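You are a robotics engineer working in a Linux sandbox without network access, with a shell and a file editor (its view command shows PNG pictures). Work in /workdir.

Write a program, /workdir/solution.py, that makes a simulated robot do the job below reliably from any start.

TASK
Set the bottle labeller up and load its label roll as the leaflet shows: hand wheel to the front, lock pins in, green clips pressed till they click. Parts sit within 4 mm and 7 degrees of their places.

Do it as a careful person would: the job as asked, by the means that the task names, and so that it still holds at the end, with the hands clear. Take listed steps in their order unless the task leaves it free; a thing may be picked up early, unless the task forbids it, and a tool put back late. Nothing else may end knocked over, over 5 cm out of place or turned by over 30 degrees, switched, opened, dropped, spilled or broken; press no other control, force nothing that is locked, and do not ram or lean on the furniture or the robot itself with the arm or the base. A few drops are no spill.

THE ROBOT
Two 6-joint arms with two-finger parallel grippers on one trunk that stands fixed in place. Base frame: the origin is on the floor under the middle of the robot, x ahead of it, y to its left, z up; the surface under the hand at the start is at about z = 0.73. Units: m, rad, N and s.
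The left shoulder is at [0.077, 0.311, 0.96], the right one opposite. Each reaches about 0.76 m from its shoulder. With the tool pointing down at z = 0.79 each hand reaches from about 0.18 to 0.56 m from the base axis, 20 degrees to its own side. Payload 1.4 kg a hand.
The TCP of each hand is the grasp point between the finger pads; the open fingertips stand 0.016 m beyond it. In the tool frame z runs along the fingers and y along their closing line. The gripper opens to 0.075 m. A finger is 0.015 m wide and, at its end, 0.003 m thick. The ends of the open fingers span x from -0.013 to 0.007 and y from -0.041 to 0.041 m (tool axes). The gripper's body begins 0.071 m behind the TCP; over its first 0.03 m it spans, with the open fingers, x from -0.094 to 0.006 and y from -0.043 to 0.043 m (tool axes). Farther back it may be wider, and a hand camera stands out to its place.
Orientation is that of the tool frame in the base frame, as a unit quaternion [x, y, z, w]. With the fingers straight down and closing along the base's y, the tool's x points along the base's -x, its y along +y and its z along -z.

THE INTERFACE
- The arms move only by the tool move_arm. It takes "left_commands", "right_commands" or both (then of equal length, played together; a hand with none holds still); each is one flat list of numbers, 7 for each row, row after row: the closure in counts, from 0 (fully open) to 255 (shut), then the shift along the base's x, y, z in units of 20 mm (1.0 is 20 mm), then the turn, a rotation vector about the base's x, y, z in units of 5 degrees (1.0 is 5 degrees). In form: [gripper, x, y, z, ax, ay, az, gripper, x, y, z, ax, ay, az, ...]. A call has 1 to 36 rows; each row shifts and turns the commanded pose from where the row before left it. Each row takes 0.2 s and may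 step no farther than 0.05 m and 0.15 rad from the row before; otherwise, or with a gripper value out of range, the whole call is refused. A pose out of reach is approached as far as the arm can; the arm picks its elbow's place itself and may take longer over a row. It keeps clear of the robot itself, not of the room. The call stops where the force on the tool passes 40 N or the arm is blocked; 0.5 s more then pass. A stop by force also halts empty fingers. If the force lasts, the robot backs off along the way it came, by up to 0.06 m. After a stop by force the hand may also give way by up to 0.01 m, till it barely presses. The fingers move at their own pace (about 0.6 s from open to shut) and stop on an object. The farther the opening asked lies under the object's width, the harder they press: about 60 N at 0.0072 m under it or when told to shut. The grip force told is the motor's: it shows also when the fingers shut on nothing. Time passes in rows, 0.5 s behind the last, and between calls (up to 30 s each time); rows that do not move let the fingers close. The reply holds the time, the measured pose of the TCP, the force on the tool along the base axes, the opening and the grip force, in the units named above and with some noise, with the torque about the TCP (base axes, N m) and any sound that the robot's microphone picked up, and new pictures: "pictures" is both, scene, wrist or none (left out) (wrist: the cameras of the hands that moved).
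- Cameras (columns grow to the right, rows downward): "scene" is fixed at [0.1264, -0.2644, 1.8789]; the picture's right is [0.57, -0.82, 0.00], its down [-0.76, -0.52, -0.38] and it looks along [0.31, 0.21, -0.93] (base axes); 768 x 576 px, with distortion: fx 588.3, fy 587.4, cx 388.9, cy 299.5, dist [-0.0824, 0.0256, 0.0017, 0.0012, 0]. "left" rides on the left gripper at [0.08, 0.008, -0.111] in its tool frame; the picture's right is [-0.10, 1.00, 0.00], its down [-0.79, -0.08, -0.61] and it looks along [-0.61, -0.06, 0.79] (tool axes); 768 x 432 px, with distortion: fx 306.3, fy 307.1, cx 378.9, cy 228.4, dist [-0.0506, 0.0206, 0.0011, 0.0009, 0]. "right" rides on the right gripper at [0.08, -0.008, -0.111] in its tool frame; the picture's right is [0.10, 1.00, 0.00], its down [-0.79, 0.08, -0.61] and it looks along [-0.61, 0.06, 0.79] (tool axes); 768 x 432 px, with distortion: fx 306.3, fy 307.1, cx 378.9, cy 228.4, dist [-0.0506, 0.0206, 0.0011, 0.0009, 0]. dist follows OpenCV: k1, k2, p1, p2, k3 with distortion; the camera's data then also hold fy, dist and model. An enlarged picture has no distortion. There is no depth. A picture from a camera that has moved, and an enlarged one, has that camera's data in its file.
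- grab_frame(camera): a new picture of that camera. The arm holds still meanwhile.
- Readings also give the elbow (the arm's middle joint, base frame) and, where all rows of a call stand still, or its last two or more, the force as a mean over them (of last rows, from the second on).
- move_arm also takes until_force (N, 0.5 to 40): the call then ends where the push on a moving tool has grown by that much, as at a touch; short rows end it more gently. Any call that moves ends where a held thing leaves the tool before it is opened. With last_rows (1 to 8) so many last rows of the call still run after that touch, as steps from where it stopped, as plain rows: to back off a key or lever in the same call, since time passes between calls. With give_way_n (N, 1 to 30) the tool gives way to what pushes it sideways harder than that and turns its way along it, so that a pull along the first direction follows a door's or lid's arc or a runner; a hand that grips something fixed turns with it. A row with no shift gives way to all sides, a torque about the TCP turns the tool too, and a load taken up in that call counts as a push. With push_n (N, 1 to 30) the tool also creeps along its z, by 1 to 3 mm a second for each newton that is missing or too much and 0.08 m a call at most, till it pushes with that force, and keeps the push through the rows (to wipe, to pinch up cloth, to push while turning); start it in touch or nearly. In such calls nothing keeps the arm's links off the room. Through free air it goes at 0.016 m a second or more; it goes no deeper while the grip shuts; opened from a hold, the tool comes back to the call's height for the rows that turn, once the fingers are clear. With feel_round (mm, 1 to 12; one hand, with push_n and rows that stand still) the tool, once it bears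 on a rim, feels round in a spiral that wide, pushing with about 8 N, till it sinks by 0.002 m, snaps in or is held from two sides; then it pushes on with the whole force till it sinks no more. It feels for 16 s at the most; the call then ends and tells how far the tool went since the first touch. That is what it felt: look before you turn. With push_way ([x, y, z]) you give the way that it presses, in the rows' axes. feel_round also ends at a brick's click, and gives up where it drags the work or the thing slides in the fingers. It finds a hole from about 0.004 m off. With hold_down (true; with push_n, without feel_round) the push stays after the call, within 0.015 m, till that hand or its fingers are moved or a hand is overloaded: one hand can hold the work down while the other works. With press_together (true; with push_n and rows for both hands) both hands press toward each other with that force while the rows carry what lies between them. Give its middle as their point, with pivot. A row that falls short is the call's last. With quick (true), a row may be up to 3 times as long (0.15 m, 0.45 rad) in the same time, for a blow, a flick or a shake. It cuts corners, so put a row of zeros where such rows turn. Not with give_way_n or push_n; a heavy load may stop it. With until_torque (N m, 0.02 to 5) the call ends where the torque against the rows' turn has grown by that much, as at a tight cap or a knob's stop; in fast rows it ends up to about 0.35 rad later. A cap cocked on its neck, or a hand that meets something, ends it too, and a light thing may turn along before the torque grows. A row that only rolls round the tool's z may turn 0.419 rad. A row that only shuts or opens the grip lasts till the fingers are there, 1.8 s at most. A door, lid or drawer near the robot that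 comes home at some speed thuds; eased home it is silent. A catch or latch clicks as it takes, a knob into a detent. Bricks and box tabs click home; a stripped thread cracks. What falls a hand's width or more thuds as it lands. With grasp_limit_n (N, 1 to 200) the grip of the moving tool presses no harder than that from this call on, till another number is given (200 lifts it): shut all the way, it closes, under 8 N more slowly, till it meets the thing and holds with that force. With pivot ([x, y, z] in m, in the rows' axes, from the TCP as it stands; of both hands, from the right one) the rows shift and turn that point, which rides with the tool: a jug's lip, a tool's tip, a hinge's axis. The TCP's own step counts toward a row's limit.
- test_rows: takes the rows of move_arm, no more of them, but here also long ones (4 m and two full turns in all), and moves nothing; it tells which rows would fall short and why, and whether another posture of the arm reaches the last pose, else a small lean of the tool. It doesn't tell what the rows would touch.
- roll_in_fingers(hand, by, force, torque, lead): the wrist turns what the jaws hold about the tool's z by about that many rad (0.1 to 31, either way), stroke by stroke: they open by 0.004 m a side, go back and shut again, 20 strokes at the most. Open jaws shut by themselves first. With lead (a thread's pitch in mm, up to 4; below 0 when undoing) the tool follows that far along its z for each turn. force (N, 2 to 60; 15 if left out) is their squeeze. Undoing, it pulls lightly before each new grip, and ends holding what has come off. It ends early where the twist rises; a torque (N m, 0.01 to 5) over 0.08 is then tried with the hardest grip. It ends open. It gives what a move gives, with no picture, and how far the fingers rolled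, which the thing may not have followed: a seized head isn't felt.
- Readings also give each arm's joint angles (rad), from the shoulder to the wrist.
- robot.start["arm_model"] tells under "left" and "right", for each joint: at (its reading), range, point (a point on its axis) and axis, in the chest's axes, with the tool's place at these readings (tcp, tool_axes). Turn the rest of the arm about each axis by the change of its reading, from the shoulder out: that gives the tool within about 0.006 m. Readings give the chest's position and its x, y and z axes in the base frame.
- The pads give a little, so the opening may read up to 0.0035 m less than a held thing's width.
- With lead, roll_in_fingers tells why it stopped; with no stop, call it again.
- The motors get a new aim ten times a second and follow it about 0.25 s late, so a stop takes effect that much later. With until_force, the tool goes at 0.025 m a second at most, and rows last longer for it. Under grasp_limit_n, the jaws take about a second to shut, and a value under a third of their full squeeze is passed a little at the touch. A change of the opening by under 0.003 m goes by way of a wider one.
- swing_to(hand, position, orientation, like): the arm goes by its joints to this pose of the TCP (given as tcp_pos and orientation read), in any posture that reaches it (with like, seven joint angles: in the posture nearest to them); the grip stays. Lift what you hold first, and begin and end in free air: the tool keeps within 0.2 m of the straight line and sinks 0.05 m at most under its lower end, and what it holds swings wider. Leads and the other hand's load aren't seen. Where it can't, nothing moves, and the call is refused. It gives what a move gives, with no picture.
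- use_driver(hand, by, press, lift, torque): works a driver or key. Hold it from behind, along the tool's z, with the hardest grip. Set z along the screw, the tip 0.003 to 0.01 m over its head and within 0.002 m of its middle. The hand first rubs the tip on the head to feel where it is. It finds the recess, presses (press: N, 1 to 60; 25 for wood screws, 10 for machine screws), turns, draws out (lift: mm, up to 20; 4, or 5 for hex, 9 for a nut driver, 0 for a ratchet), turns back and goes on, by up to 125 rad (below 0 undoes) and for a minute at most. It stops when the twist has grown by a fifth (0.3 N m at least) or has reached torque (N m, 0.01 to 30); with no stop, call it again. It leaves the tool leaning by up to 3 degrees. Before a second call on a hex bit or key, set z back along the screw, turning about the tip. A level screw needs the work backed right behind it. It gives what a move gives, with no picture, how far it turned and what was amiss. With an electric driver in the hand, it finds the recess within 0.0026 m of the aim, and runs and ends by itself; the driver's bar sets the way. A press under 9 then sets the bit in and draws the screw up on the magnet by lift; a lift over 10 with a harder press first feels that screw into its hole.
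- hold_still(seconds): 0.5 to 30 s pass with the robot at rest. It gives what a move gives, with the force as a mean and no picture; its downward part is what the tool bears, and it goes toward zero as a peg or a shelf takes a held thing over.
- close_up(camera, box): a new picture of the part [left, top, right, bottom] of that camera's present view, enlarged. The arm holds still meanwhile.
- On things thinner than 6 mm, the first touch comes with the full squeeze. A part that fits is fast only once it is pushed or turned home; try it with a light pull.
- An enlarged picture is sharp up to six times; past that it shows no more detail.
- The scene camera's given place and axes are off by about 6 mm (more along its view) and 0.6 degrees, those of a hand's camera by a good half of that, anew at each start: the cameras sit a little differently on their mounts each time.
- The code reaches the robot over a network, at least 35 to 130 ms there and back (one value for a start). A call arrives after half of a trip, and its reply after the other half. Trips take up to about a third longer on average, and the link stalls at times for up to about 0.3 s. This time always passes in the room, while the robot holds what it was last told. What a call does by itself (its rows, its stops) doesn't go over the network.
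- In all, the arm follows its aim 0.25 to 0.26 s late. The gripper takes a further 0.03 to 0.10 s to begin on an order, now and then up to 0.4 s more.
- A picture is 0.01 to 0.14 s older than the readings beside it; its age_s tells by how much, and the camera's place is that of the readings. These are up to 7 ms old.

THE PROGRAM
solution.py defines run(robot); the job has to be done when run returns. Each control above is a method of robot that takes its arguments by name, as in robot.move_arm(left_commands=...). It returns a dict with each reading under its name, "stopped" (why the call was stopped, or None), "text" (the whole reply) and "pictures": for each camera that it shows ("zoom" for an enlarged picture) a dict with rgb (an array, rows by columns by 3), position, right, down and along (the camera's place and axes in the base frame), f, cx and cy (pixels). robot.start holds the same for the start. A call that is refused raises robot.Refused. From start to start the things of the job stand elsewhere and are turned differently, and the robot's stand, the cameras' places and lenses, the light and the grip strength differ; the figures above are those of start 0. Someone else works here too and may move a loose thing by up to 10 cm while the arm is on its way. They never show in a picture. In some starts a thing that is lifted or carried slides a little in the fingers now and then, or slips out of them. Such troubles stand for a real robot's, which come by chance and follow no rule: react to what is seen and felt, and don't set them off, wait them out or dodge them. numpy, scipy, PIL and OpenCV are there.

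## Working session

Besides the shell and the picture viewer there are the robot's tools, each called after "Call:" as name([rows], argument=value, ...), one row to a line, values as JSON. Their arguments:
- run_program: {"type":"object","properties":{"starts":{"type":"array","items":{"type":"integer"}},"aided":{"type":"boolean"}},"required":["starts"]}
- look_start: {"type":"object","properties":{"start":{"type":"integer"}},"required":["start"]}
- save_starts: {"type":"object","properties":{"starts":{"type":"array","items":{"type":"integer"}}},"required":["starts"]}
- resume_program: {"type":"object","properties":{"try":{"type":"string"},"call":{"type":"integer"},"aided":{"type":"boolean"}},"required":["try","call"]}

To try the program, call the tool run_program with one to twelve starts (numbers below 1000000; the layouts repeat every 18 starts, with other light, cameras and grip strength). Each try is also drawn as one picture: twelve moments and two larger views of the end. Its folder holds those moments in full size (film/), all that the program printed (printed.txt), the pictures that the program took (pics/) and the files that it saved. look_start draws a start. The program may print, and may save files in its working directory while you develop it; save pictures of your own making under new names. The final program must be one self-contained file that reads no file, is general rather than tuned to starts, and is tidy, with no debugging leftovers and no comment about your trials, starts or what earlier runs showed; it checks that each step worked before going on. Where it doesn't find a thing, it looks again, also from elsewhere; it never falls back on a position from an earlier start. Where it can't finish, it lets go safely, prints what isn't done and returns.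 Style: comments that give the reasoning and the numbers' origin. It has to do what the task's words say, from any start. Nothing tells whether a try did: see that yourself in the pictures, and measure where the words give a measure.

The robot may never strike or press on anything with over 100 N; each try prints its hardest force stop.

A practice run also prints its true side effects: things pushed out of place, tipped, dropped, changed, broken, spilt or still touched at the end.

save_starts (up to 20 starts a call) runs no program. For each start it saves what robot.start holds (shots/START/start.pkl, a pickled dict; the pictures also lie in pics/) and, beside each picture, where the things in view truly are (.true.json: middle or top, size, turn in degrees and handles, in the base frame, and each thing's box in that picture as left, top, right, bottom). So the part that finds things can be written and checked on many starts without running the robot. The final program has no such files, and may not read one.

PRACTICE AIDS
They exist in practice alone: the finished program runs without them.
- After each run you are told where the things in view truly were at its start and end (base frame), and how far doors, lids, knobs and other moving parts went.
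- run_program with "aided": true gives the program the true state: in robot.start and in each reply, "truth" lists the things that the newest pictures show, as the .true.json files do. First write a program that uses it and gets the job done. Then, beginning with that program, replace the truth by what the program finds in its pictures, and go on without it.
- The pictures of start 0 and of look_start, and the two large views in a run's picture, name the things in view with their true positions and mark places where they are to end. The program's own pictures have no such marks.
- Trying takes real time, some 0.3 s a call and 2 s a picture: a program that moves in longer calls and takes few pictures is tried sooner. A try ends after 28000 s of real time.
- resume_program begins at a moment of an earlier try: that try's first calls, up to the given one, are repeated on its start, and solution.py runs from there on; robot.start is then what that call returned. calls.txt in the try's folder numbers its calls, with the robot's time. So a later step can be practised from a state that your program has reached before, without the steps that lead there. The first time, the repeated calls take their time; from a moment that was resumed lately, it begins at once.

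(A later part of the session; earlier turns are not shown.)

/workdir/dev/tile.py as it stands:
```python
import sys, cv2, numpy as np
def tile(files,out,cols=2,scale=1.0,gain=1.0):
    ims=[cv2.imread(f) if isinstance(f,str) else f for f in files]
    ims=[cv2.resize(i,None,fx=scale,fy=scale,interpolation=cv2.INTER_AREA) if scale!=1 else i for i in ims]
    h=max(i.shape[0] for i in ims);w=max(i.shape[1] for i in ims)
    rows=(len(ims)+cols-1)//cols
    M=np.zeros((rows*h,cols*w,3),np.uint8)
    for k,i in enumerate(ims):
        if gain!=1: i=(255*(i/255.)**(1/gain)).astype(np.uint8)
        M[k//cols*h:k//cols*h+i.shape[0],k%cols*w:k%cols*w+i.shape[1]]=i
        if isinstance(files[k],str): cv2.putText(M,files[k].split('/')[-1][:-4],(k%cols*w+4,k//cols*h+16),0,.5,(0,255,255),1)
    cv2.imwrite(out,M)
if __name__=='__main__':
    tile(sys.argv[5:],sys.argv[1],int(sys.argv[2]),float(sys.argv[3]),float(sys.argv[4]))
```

Call:
run_program(starts=[1,0], aided=true)

```text
start 1: the program crashed; ended at 365 s after 321 calls; force stops 0; side effects: none; picture: runs/016_start1/film.png
truly, at the start (base frame, m): yellow guide disc middle [0.389, 0.324, 0.772], turned -87.0 degrees; yellow guide disc middle [0.469, 0.327, 0.772], turned -87.0 degrees; label roll middle [0.489, 0.235, 0.767], turned -153.0 degrees; blue take-up spool middle [0.34, 0.108, 0.75], turned 167.0 degrees; red lock pin middle [0.578, 0.357, 0.77], turned -87.0 degrees; red lock pin middle [0.58, 0.302, 0.77], turned -87.0 degrees; side plate middle [0.55, -0.38, 0.765], turned -90.0 degrees; side plate middle [0.608, -0.38, 0.765], turned -90.0 degrees; orange drive roller middle [0.48, -0.45, 0.752], turned 155.0 degrees; black roller middle [0.351, -0.05, 0.744], turned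 19.0 degrees; white peel plate middle [0.43, -0.273, 0.756], turned -90.0 degrees; green axle clip middle [0.55, -0.277, 0.745], turned -90.0 degrees; green axle clip middle [0.614, -0.247, 0.745], turned 59.0 degrees; labeller base middle [0.52, -0.025, 0.782], turned -90.0 degrees; reel board middle [0.496, 0.278, 0.748], turned -87.0 degrees; roller board middle [0.49, -0.345, 0.74], turned -90.0 degrees
truly, at the end (base frame, m): yellow guide disc middle [0.389, 0.324, 0.772], turned -87.0 degrees; yellow guide disc middle [0.469, 0.327, 0.772], turned -87.0 degrees; label roll middle [0.489, 0.235, 0.767], turned -153.0 degrees; blue take-up spool middle [0.34, 0.108, 0.75], turned 167.0 degrees; red lock pin middle [0.578, 0.357, 0.77], turned -87.0 degrees; red lock pin middle [0.58, 0.302, 0.77], turned -87.0 degrees; side plate middle [0.576, -0.12, 0.767], turned -90.0 degrees; side plate middle [0.465, -0.12, 0.768], turned -90.0 degrees; orange drive roller middle [0.512, -0.148, 0.798], turned 19.0 degrees; black roller middle [0.521, -0.108, 0.781], turned -90.0 degrees; white peel plate middle [0.429, -0.273, 0.756], turned -90.0 degrees; green axle clip middle [0.549, -0.277, 0.745], turned -90.0 degrees; green axle clip middle [0.613, -0.247, 0.745], turned 59.0 degrees; labeller base middle [0.52, -0.025, 0.782], turned -90.0 degrees; roller board middle [0.489, -0.345, 0.74], turned -90.0 degrees; reel board middle [0.496, 0.278, 0.748], turned -87.0 degrees
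.6  0.2]
held 0.81 540 [ 0.3 -0.  -0.3  0.   0.   0. ]
bearings 0.71 669 [-0.4 -1.   0.1  0.1  0.  -0.2]
  snap 48
   truth-est [ 1.1  0.9 -0.4] elbow 1.62
line up [ 1.  -0.9 41.5 -0.   0.3 -0.1]
held 0.81 540 [ 0.  0.  0. -0. -0. -0.]
bearings 0.75 659 [ 0.  -0.3 -0.1  0.1 -0.  -0. ]
  snap 49
   truth-est [0.8 1.2 0.1] elbow 1.61
line up [ 2.3  0.8 38.1  0.   0.1  0. ]
engaged [-0.3 -0.5 29.8 -0.   1.2  0. ]
shoved [-1.6 -1.  14.9  0.   0.1  0.1]
shoved [ 0.1 -3.  14.4 -0.  -0.1 -0.2]
shoved [-0.8 -0.4 14.4  0.  -0.2  0.2]
held 0.84 433 [-0.6 -0.1 -0.3 -0.   5.3 -0. ]
bearings 0.76 592 [ 0.2  0.5  0.1 -0.2 -0.  -0.2]
  snap 50
   truth-est [ 1.1  0.9 -0.8] elbow 1.66
seen [ 0.  -0.9 14.4 -0.   4.8 -0.1]
held 0.84 429 [-0.2  0.1  0.  -0.   0.1 -0. ]
bearings 0.71 682 [-0.4 -0.2  0.4 -0.   0.  -0.1]
  snap 51
   truth-est [1.4 0.8 0.1] elbow 1.73
line up [ 2.7  0.1 44.1 -0.   0.1 -0.3]
held 0.86 431 [ 0.1 -0.  -0.1 -0.  -0.   0. ]
bearings 0.75 612 [ 0.5 -0.8  0.2 -0.1  0.   0. ]
  snap 52
   truth-est [ 1.2  0.8 -0.3] elbow 1.73
line up [ 2.9  0.2 39.5 -0.   0.3 -0.1]
held 0.85 430 [ 0.1  0.  -0.  -0.  -0.   0. ]
bearings 0.72 628 [ 0.7 -0.  -0.3  0.1  0.   0.5]
  snap 53
   truth-est [1.1 1.  0. ] elbow 1.73
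line up [ 3.   1.  39.1  0.   0.4  0.2]
engaged [-0.2 -0.2 29.8 -0.   1.5  0.2]
shoved [-1.3 -0.4 16.5  0.  -0.2  0.1]
shoved [-0.1 -2.5 15.6 -0.  -0.3 -0.2]
shoved [-0.6  0.1 15.8  0.  -0.4  0.2]
held 0.87 402 [-0.2  0.  -0.2 -0.   3.2  0. ]
bearings 0.73 483 [-0.2 -0.6  0.2 -0.1 -0.1 -0.3]
  snap 54
   truth-est [ 0.9  1.  -0.3] elbow 1.79
seen [ 0.2 -1.  16.2 -0.   2.5 -0.2]
fingers 0.98 [-1.2 -4.  -0.6]
bearings 0.76 1150 [ 0.4 -1.2  0.5  0.1  0.   0.1]
sight orange roller 0.28 389 [-0.5 -2.5  1.3  0.  -4.9  2.1]
  snap 55
Traceback (most recent call last):
  File "solution.py", line 1344, in run
    put(h,S[k]); checkpoint('p%d'%k,robot,b,H)
    ~~~^^^^^^^^
  File "solution.py", line 1275, in put
    Fitting(hand, seat).run()
    ~~~~~~~~~~~~~~~~~~~~~~~^^
  File "solution.py", line 1270, in run
    sight(hand, thing, spread(1.5, 2))
    ~~~~~^^^^^^^^^^^^^^^^^^^^^^^^^^^^^
  File "solution.py", line 1120, in sight
    raise Mishap('the %s is not where it was' % thing.kind.name)
<run_path>.Mishap: the orange roller is not where it was

start 0: the program crashed; ended at 347 s after 324 calls; force stops 0; side effects: none; picture: runs/016_start0/film.png
truly, at the start (base frame, m): yellow guide disc middle [0.345, 0.457, 0.772], turned -91.0 degrees; yellow guide disc middle [0.425, 0.456, 0.772], turned -91.0 degrees; label roll middle [0.363, 0.352, 0.766], turned -91.0 degrees; blue take-up spool middle [0.585, 0.304, 0.755], turned 19.0 degrees; red lock pin middle [0.535, 0.479, 0.77], turned -91.0 degrees; red lock pin middle [0.535, 0.424, 0.77], turned -91.0 degrees; side plate middle [0.5, -0.28, 0.765], turned -90.0 degrees; side plate middle [0.558, -0.28, 0.765], turned -90.0 degrees; orange drive roller middle [0.391, -0.275, 0.755], turned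 -85.0 degrees; black roller middle [0.392, -0.386, 0.744], turned 110.0 degrees; white peel plate middle [0.38, -0.173, 0.756], turned -90.0 degrees; green axle clip middle [0.5, -0.177, 0.745], turned -90.0 degrees; green axle clip middle [0.558, -0.177, 0.745], turned -90.0 degrees; reel board middle [0.449, 0.406, 0.748], turned -91.0 degrees; pink cleaning cloth middle [0.38, 0.673, 0.755]; roller board middle [0.44, -0.245, 0.74], turned -90.0 degrees
truly, at the end (base frame, m): yellow guide disc middle [0.345, 0.457, 0.772], turned -91.0 degrees; yellow guide disc middle [0.425, 0.456, 0.772], turned -91.0 degrees; label roll middle [0.363, 0.352, 0.766], turned -91.0 degrees; blue take-up spool middle [0.585, 0.304, 0.755], turned 19.0 degrees; red lock pin middle [0.535, 0.479, 0.77], turned -91.0 degrees; red lock pin middle [0.535, 0.424, 0.77], turned -91.0 degrees; side plate middle [0.526, -0.02, 0.767], turned -90.0 degrees; side plate middle [0.415, -0.02, 0.768], turned -90.0 degrees; orange drive roller middle [0.461, -0.048, 0.792], turned -85.0 degrees; black roller middle [0.47, -0.008, 0.781], turned 90.0 degrees; white peel plate middle [0.38, -0.173, 0.756], turned -90.0 degrees; green axle clip middle [0.5, -0.177, 0.745], turned -90.0 degrees; green axle clip middle [0.558, -0.177, 0.745], turned -90.0 degrees; labeller base middle [0.47, 0.075, 0.782], turned -90.0 degrees; roller board middle [0.44, -0.245, 0.74], turned -90.0 degrees; reel board middle [0.449, 0.406, 0.748], turned -91.0 degrees
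.7 26.6 -0.   1.5 -0. ]
shoved [-1.6  1.4 14.6 -0.   0.3  0.7]
shoved [ 0.2 -0.9 14.6 -0.   0.2  0.3]
held 0.81 595 [-0.3 -0.   0.   0.   1.4 -0.2]
bearings 0.76 756 [-0.   0.4 -0.1 -0.  -0.   0.2]
  snap 48
   truth-est [0.7 1.2 0.2] elbow 1.59
seen [ 0.4 -0.2 16.8 -0.   1.4  0.3]
held 0.78 598 [ 0.3  0.1 -0.2 -0.1 -0.1  0.2]
bearings 0.79 797 [-0.1 -0.6 -0.5  0.1  0.1 -0. ]
  snap 49
   truth-est [0.5 1.4 0. ] elbow 1.57
line up [ 1.6  0.6 42.1 -0.   0.2  0.4]
held 0.80 597 [-0. -0.  0. -0. -0. -0.]
bearings 0.79 790 [-0.3  0.6  0.   0.1 -0.1  0.1]
  snap 50
   truth-est [ 0.7  0.8 -0.1] elbow 1.57
line up [ 1.4  1.2 39.2 -0.   0.5 -0. ]
engaged [-2.4  0.1 26.5 -0.   1.7  0.1]
shoved [-1.6  0.5 14.6 -0.   0.4  0.3]
shoved [-0.2 -1.3 14.3 -0.   0.4  0. ]
held 0.79 577 [-0.3 -0.   0.1  0.1  1.5 -0.2]
bearings 0.76 758 [-0.4  0.9  0.3 -0.2 -0.   0.1]
  snap 51
   truth-est [1.  0.8 0.3] elbow 1.62
seen [ 0.1 -0.8 16.7 -0.   1.6 -0.1]
held 0.79 576 [ 0.3  0.  -0.2 -0.1 -0.1  0.3]
bearings 0.79 783 [ 0.3 -0.8 -0.4  0.1 -0.  -0.1]
  snap 52
   truth-est [0.4 0.5 0.1] elbow 1.61
line up [ 0.7  0.5 41.1 -0.   0.3  0.2]
held 0.78 578 [-0.  0. -0. -0. -0. -0.]
bearings 0.77 762 [ 0.1 -0.2  0.2  0.2 -0.1 -0. ]
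  snap 53
   truth-est [1.3 1.4 0.3] elbow 1.61
line up [ 1.8  0.6 39.9  0.  -0.  -0.2]
engaged [-1.3 -1.  28.6 -0.   1.1 -0.1]
shoved [-0.4 -1.5 15.  -0.   0.5 -0. ]
shoved [-1.5  1.4 15.1 -0.   0.4  0.5]
held 0.79 567 [-1.  -0.1  0.7  0.   1.2 -0.1]
bearings 0.77 755 [ 0.7 -0.9  0.1 -0.1  0.  -0.1]
  snap 54
   truth-est [ 1.8  0.7 -0.9] elbow 1.65
seen [-0.7 -0.7 18.  -0.   1.4  0.1]
fingers 0.95 [-3.2  2.3  5.3]
bearings 0.82 1128 [-0.3  1.   0.1 -0.1 -0.1  0.2]
sight orange roller 0.37 605 [-0.1  0.8  4.9 -0.   2.7 -0.8]
  snap 55
Traceback (most recent call last):
  File "solution.py", line 1344, in run
    put(h,S[k]); checkpoint('p%d'%k,robot,b,H)
    ~~~^^^^^^^^
  File "solution.py", line 1275, in put
    Fitting(hand, seat).run()
    ~~~~~~~~~~~~~~~~~~~~~~~^^
  File "solution.py", line 1270, in run
    sight(hand, thing, spread(1.5, 2))
    ~~~~~^^^^^^^^^^^^^^^^^^^^^^^^^^^^^
  File "solution.py", line 1120, in sight
    raise Mishap('the %s is not where it was' % thing.kind.name)
<run_path>.Mishap: the orange roller is not where it was
```

```bash
cd /workdir; grep -v -E "^(held|bearings|  snap|fingers|   truth)" runs/016_start1/printed.txt
```

```text
plan 0.11 30.00
sight side plate 0.89 279 [ 2.4 -1.  -1.3  0.8 -1.1  0.8]
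sight side plate 0.90 916 [-2.1  0.7  2.  -0.8  0.3 -0.7]
close in True [ 1.3  0.4  0.5 -0.2 -0.1 -0.2]
close in True [ 1.1  0.   0.4 -0.2 -0.4 -0. ]
gap 30.10 55.00
== checkpoint t0 call 14 t 20.4
line up [-5.2 -1.2 22.8 -0.5  1.1 -0.1]
line up [ 3.   0.5 19.5 -0.4 -0.5 -0.3]
line up [ 1.8  1.  17.9 -0.3 -0.2  0. ]
engaged [ 0.  -0.9  9.3 -0.7  0.5 -0.2]
shoved [-1.1 -2.2 -0.5 -0.2  0.6 -0.1]
seen [-1.  -0.8 -0.6 -0.1  6.3  0.1]
sight side plate 0.89 957 [-0.3 -1.2  0.1  0.4 -0.8  0.2]
FINAL rear side plate [-0.3 -1.2  0.1  0.4 -0.8  0.2]
== checkpoint p0 call 43 t 49.8
plan 0.44 35.00
sight side plate 0.84 307 [ 0.1  0.1  1.1 -0.1 -1.1  0.1]
sight side plate 0.85 972 [-0.4 -0.1 -0.  -0.   0.  -0.2]
close in True [-0.  -0.3  3.6  0.1 -0.4  0. ]
close in True [-1.3 -0.1 -0.6  0.2 -0.4  0.1]
gap 30.50 54.80
== checkpoint t1 call 58 t 70.8
line up [-0.1  0.5 23.8 -0.2 -0.3 -0.2]
line up [ 1.6  1.  17.5 -0.1 -0.4  0. ]
engaged [-0.8 -0.7  9.3 -0.5  0.5 -0. ]
shoved [-0.9 -1.1  0.6 -0.2  0.1  0. ]
seen [ 0.2 -0.5  0.2 -0.   0.   0.3]
sight side plate 0.90 931 [-0.   0.1  0.1  0.1 -0.9  0.2]
FINAL front side plate [-0.   0.1  0.1  0.1 -0.9  0.2]
== checkpoint p1 call 80 t 93.7
plan 0.00 25.00
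sight black roller 0.84 225 [-1.   0.4 -2.   0.2  0.1 -0.6]
sight black roller 0.90 632 [-0.1 -0.   1.2 -0.2 -0.1 -0.2]
close in True [ 0.2 -0.9  0.  -0.1  0.4  0.2]
close in False [-0.2  0.5  1.  -0.2  0.4  0.3]
gap 27.30 54.90
== checkpoint t2 call 105 t 127.3
line up [ 2.3 -0.4 38.6 -0.  -0.3 -0.5]
line up [ 1.8 -0.  31.6 -0.   0.1 -0.2]
line up [ 1.5  0.7 31.5 -0.   0.2 -0.1]
engaged [-0.8 -0.8 24.  -0.   1.1 -0.2]
shoved [-0.7  0.1 10.6  0.   0.1  0.3]
shoved [ 0.7 -2.3 10.  -0.   0.1 -0.2]
shoved [-0.1  0.1  9.5  0.  -0.   0.2]
seen [ 1.1 -0.2 10.2 -0.   8.9  0.4]
line up [-0.6 -0.4 34.  -0.   0.8  0.1]
line up [ 2.1  0.9 33.  -0.   0.2  0.1]
engaged [-1.6 -1.2 21.5 -0.   1.5 -0.1]
shoved [ 0.1 -0.3 12.6  0.  -0.3  0.1]
shoved [ 0.4 -0.5 12.4  0.  -0.3  0.1]
seen [ 2.6 -0.6 12.4 -0.   6.1  0. ]
line up [ 0.8 -0.7 36.8 -0.   0.2 -0.2]
line up [ 1.9  1.2 32.9  0.   0.1  0.2]
engaged [-0.5 -0.7 24.4 -0.   1.1  0.1]
shoved [-0.9 -0.9 15.   0.  -0.3 -0.1]
shoved [ 0.5 -2.8 14.5 -0.  -0.5 -0.2]
shoved [-0.5 -0.3 14.2  0.  -0.5  0.1]
seen [ 0.4 -1.2 15.7 -0.   2.9 -0. ]
line up [ 3.1  0.5 37.6 -0.  -0.2 -0.2]
line up [ 2.   1.2 32.3 -0.   0.2  0. ]
engaged [-1.3  0.1 23.3 -0.   1.3  0.1]
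shoved [-0.8 -0.5 14.4  0.  -0.6  0.1]
shoved [-0.2 -2.1 13.7  0.  -0.5 -0.1]
shoved [-0.8 -0.2 13.4  0.  -0.6  0.1]
seen [ 0.2 -1.4 15.2 -0.   3.3 -0. ]
sight black roller 0.46 358 [ 1.9 -2.1  2.3 -0.   0.8  1.5]
FINAL black roller [ 1.9 -2.1  2.3  0.   0.8  1.5]
== checkpoint p2 call 195 t 224.4
plan 1.26 20.00
sight orange roller 0.87 265 [18.  -5.7 -0.3  3.7 -1.7 -0.3]
sight orange roller 0.84 827 [-0.1 -0.1 -0.2 -0.2  0.1  0.1]
close in True [-0.2  0.9  3.1  0.1  0.1 -0.1]
close in True [ 1.2  0.5  0.5 -0.1 -0.2 -0.1]
gap 27.50 55.00
== checkpoint t3 call 209 t 247.6
line up [ 5.4 -1.5 45.2  0.  -0.7 -0.1]
line up [ 0.4  1.5 36.6 -0.   0.6  0.3]
line up [ 1.   1.3 37.9 -0.   0.4  0.2]
line up [ 1.3  0.5 37.9 -0.   0.3  0.1]
engaged [-1.5 -0.1 29.1 -0.   1.4  0.2]
shoved [-2.1 -1.4 12.6 -0.   0.7  0.2]
shoved [-2.1 -0.8 12.2  0.   0.5  0.4]
seen [-0.9 -0.7 11.4 -0.   8.1 -0.1]
line up [ 0.6 -0.9 40.2 -0.   0.7 -0.2]
line up [ 2.   1.  37.1 -0.   0.6  0.2]
engaged [-0.5  0.3 29.6 -0.   1.6  0.3]
shoved [-1.4 -0.4 15.  -0.   0.3  0.1]
shoved [-0.6 -1.8 14.  -0.   0.2 -0. ]
shoved [-0.9  0.7 14.1  0.   0.   0.3]
seen [ 0.3 -0.7 13.4 -0.   5.6  0.2]
line up [ 1.  -0.9 41.5 -0.   0.3 -0.1]
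line up [ 2.3  0.8 38.1  0.   0.1  0. ]
engaged [-0.3 -0.5 29.8 -0.   1.2  0. ]
shoved [-1.6 -1.  14.9  0.   0.1  0.1]
shoved [ 0.1 -3.  14.4 -0.  -0.1 -0.2]
shoved [-0.8 -0.4 14.4  0.  -0.2  0.2]
seen [ 0.  -0.9 14.4 -0.   4.8 -0.1]
line up [ 2.7  0.1 44.1 -0.   0.1 -0.3]
line up [ 2.9  0.2 39.5 -0.   0.3 -0.1]
line up [ 3.   1.  39.1  0.   0.4  0.2]
engaged [-0.2 -0.2 29.8 -0.   1.5  0.2]
shoved [-1.3 -0.4 16.5  0.  -0.2  0.1]
shoved [-0.1 -2.5 15.6 -0.  -0.3 -0.2]
shoved [-0.6  0.1 15.8  0.  -0.4  0.2]
seen [ 0.2 -1.  16.2 -0.   2.5 -0.2]
sight orange roller 0.28 389 [-0.5 -2.5  1.3  0.  -4.9  2.1]
Traceback (most recent call last):
  File "solution.py", line 1344, in run
    put(h,S[k]); checkpoint('p%d'%k,robot,b,H)
    ~~~^^^^^^^^
  File "solution.py", line 1275, in put
    Fitting(hand, seat).run()
    ~~~~~~~~~~~~~~~~~~~~~~~^^
  File "solution.py", line 1270, in run
    sight(hand, thing, spread(1.5, 2))
    ~~~~~^^^^^^^^^^^^^^^^^^^^^^^^^^^^^
  File "solution.py", line 1120, in sight
    raise Mishap('the %s is not where it was' % thing.kind.name)
<run_path>.Mishap: the orange roller is not where it was
```

```bash
cd /workdir/runs/016_start1; grep -n -A1 -E "^(seen|FINAL|engaged)" printed.txt | head -0; grep -B2 -E "^(seen|FINAL)" printed.txt | grep -E "snap|seen" | paste - - | head -12; python3 ../../dev/tile.py /workdir/pics/t.png 2 1 1 s023.jpg s024.jpg s050.jpg s055.jpg
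```

```text
  snap 8	seen [-1.  -0.8 -0.6 -0.1  6.3  0.1]
  snap 9	  snap 16
seen [ 0.2 -0.5  0.2 -0.   0.   0.3]	  snap 17
  snap 25	seen [ 1.1 -0.2 10.2 -0.   8.9  0.4]
  snap 28	seen [ 2.6 -0.6 12.4 -0.   6.1  0. ]
  snap 31	seen [ 0.4 -1.2 15.7 -0.   2.9 -0. ]
  snap 34	seen [ 0.2 -1.4 15.2 -0.   3.3 -0. ]
  snap 35	  snap 44
seen [-0.9 -0.7 11.4 -0.   8.1 -0.1]	  snap 47
seen [ 0.3 -0.7 13.4 -0.   5.6  0.2]	  snap 50
seen [ 0.  -0.9 14.4 -0.   4.8 -0.1]	  snap 54
seen [ 0.2 -1.  16.2 -0.   2.5 -0.2]	
```

View /workdir/pics/t.png

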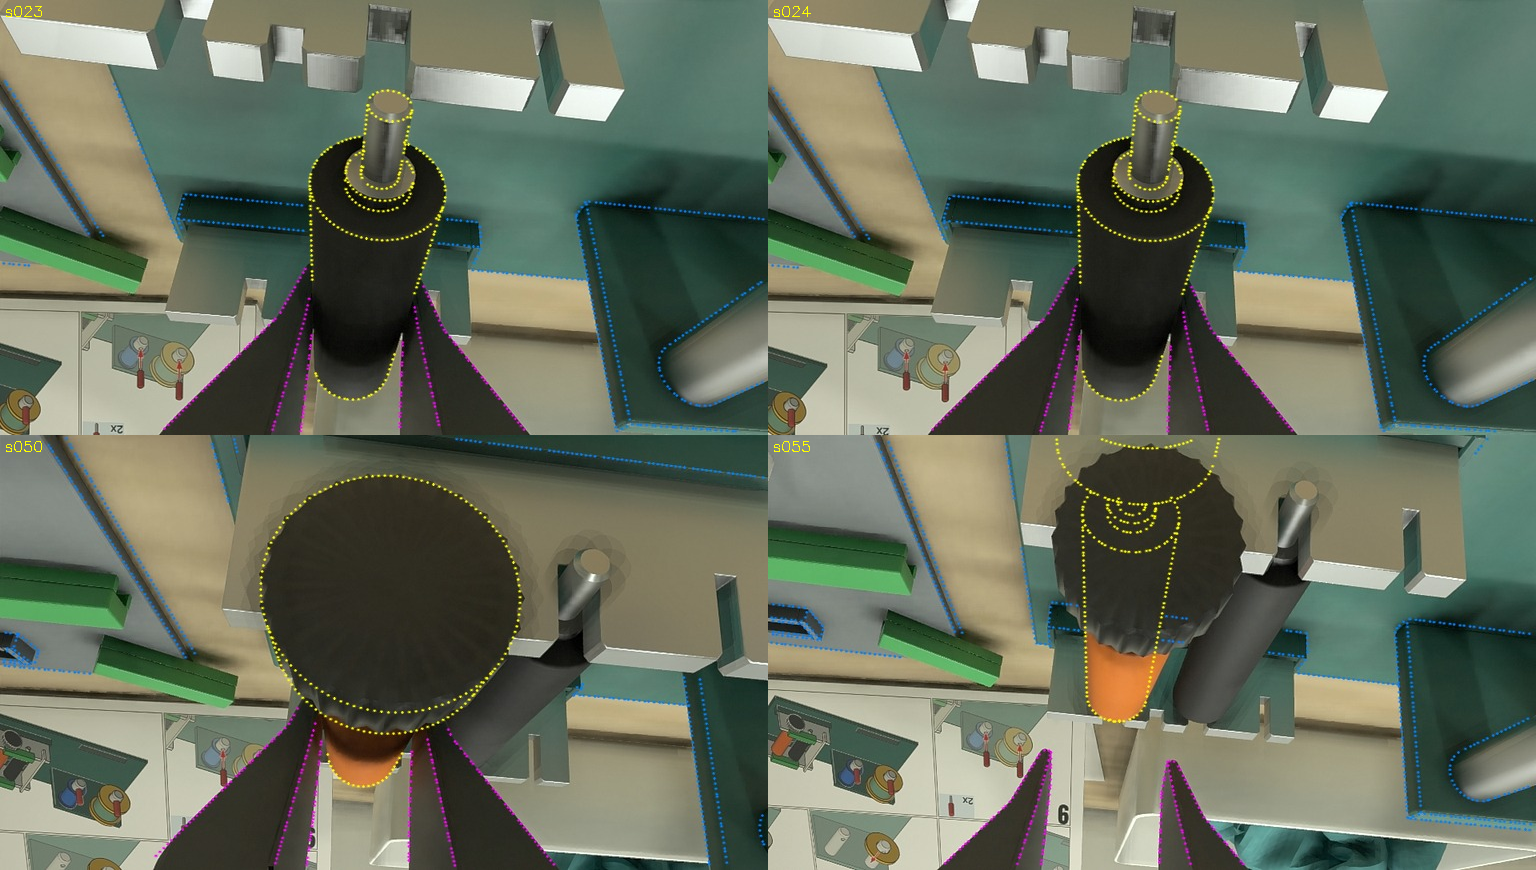

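```bash
cd /workdir/runs/016_start1; python3 ../../dev/tile.py /workdir/pics/t.png 2 1 1 s025.jpg s028.jpg s034.jpg s035.jpg
```

```text
(no output)
```

View /workdir/pics/t.png

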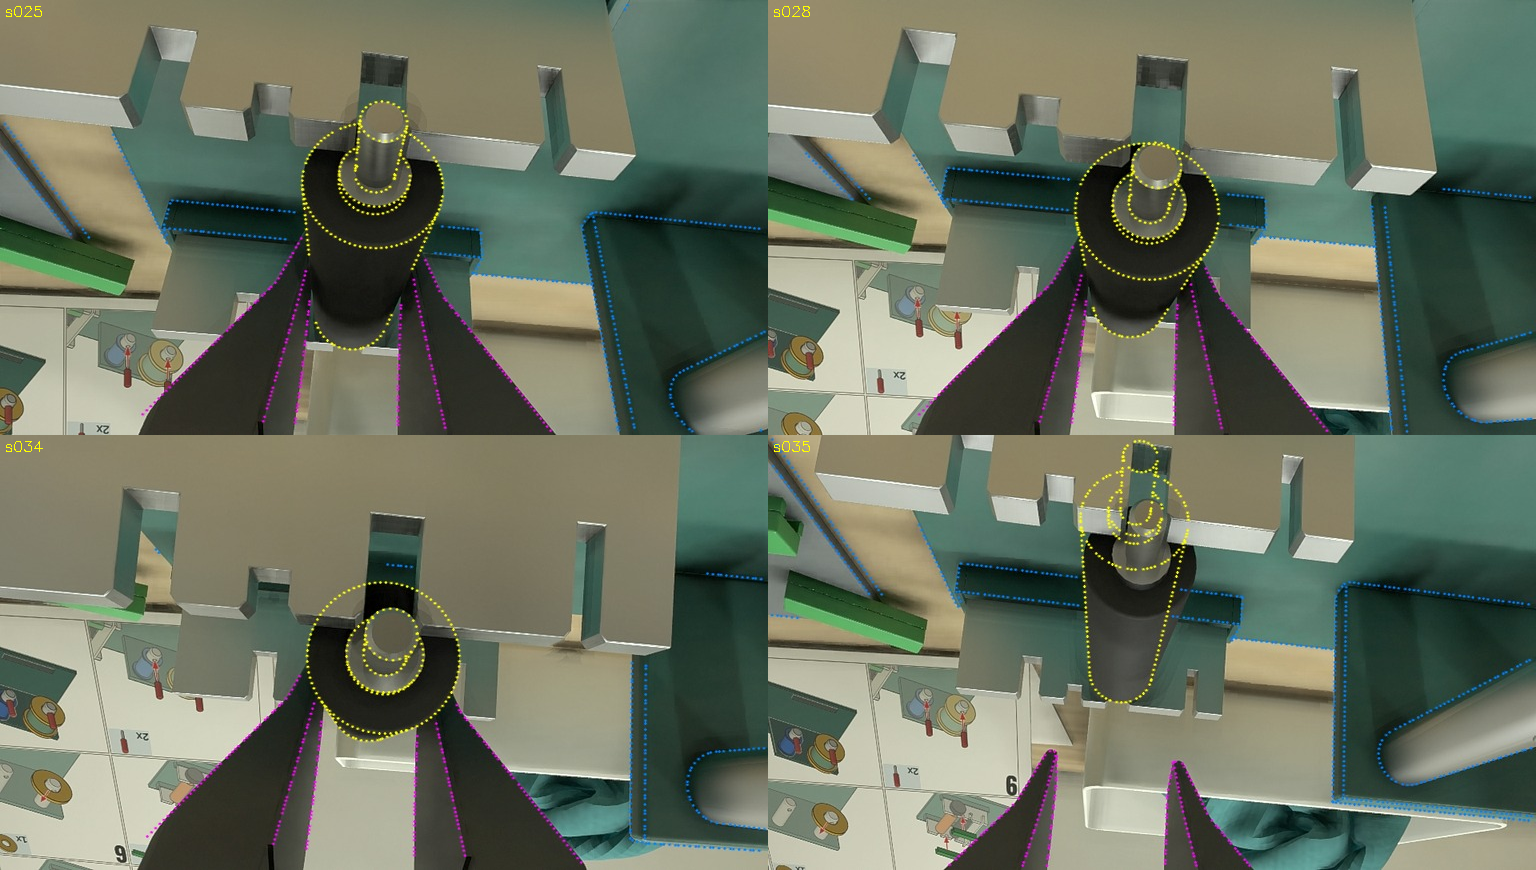

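```bash
cd /workdir; for r in 016_start1 016_start0; do grep -E "truth-est|checkpoint" runs/$r/printed.txt | sed -e 's/   truth-est //; s/elbow.*//; s/== checkpoint \(..\).*/\n\1:/' | tr -d '\n' | sed 's/\(t[0-9]\):/\n\1:/g' | cut -c1-230; echo; done; cat runs/016_start0/printed.txt | grep -E "FINAL|engaged|seen" | head -8
```

```text
t0:[0.2 1.3 0.1] [ 0.2  1.2 -0.3] [ 0.   1.5 -0. ] [0.2 1.  0.6] [2.  0.8 1.1] p0:
t1:[ 0.3 -0.1 -0. ] [ 0.1  0.5 -0.3] [ 0.4 -0.  -0. ] [0.8 0.5 0.3] p1:
t2:[-0.1  0.9 -0.3] [-0.3  0.4 -0.4] [ 0.2  1.  -0.4] [-0.5  0.3 -0.3] [-0.1  0.2 -0. ] [-0.4  0.4  0.2] [-0.1  1.1  0.2] [-0.6  0.6 -0.2] [0.2 0.7 0.4] [0.1 0.8 0.3] [-0.4  1.2  0.5] [-1.1  0.5  0.6] [-1.   0.8 -0.1] [-0.2  1.4  
t3:[ 0.7  1.5 -0. ] [0.7 0.5 0.1] [ 0.7  0.5 -0.5] [1.1 0.7 0.3] [0.8 0.5 0.3] [ 0.9  0.7 -0.2] [ 0.5  0.9 -0.1] [1.1 1.1 0. ] [0.8 0.7 0.1] [ 1.1  0.9 -0.4] [0.8 1.2 0.1] [ 1.1  0.9 -0.8] [1.4 0.8 0.1] [ 1.2  0.8 -0.3] [1.1 1.  0


t0:[-0.1  1.  -0. ] [0.1 0.6 0.1] [-0.3  0.6 -0.2] [-0.2  0.8 -0.1] [-0.   1.6  0. ] [1.1 1.7 1.1] p0:
t1:[0.7 0.5 0. ] [-0.   0.6  0.2] [-0.   0.6 -0.2] [2.  0.4 0.5] p1:
t2:[ 0.5  0.7 -0.5] [-0.9  0.6 -0.1] [-0.8  1.3  0.5] [-0.7  0.5 -0.2] [-0.1  0.8 -0.4] [-0.2  0.8 -0.3] [-0.2  1.   0.3] [-0.4  0.4  0.1] [0.1 1.3 0.1] [ 0.2  0.7 -0.2] [ 0.1  1.4 -0.4] [0.2 0.4 0.5] [-0.1  1.2 -0. ] [0.5 1.1 0.3
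t3:[ 1.1  1.4 -0.2] [ 0.8  1.2 -0.3] [ 0.4  1.6 -0.2] [ 0.7  1.7 -0.4] [ 1.   0.2 -0.2] [ 1.2  1.  -0.1] [1.1 1.3 0.2] [0.7 1.2 0.2] [0.5 1.4 0. ] [ 0.7  0.8 -0.1] [1.  0.8 0.3] [0.4 0.5 0.1] [1.3 1.4 0.3] [ 1.8  0.7 -0.9]     put

engaged [ 0.5 -0.7  6.8 -0.3  0.9  0.1]
seen [-1.1 -0.7 -0.6 -0.4  6.4 -0.3]
FINAL rear side plate [-0.  -0.5  0.1  0.5 -0.8  0.1]
engaged [-0.5 -1.   6.3 -0.7  0.7 -0.1]
seen [-2.  -0.4  0.   0.   6.9 -0.1]
FINAL front side plate [-0.5 -0.7  0.2  0.1 -0.4 -0. ]
engaged [-1.6 -0.6 22.4 -0.   0.9 -0.1]
seen [-0.3 -0.5 15.4 -0.   3.3  0. ]
```

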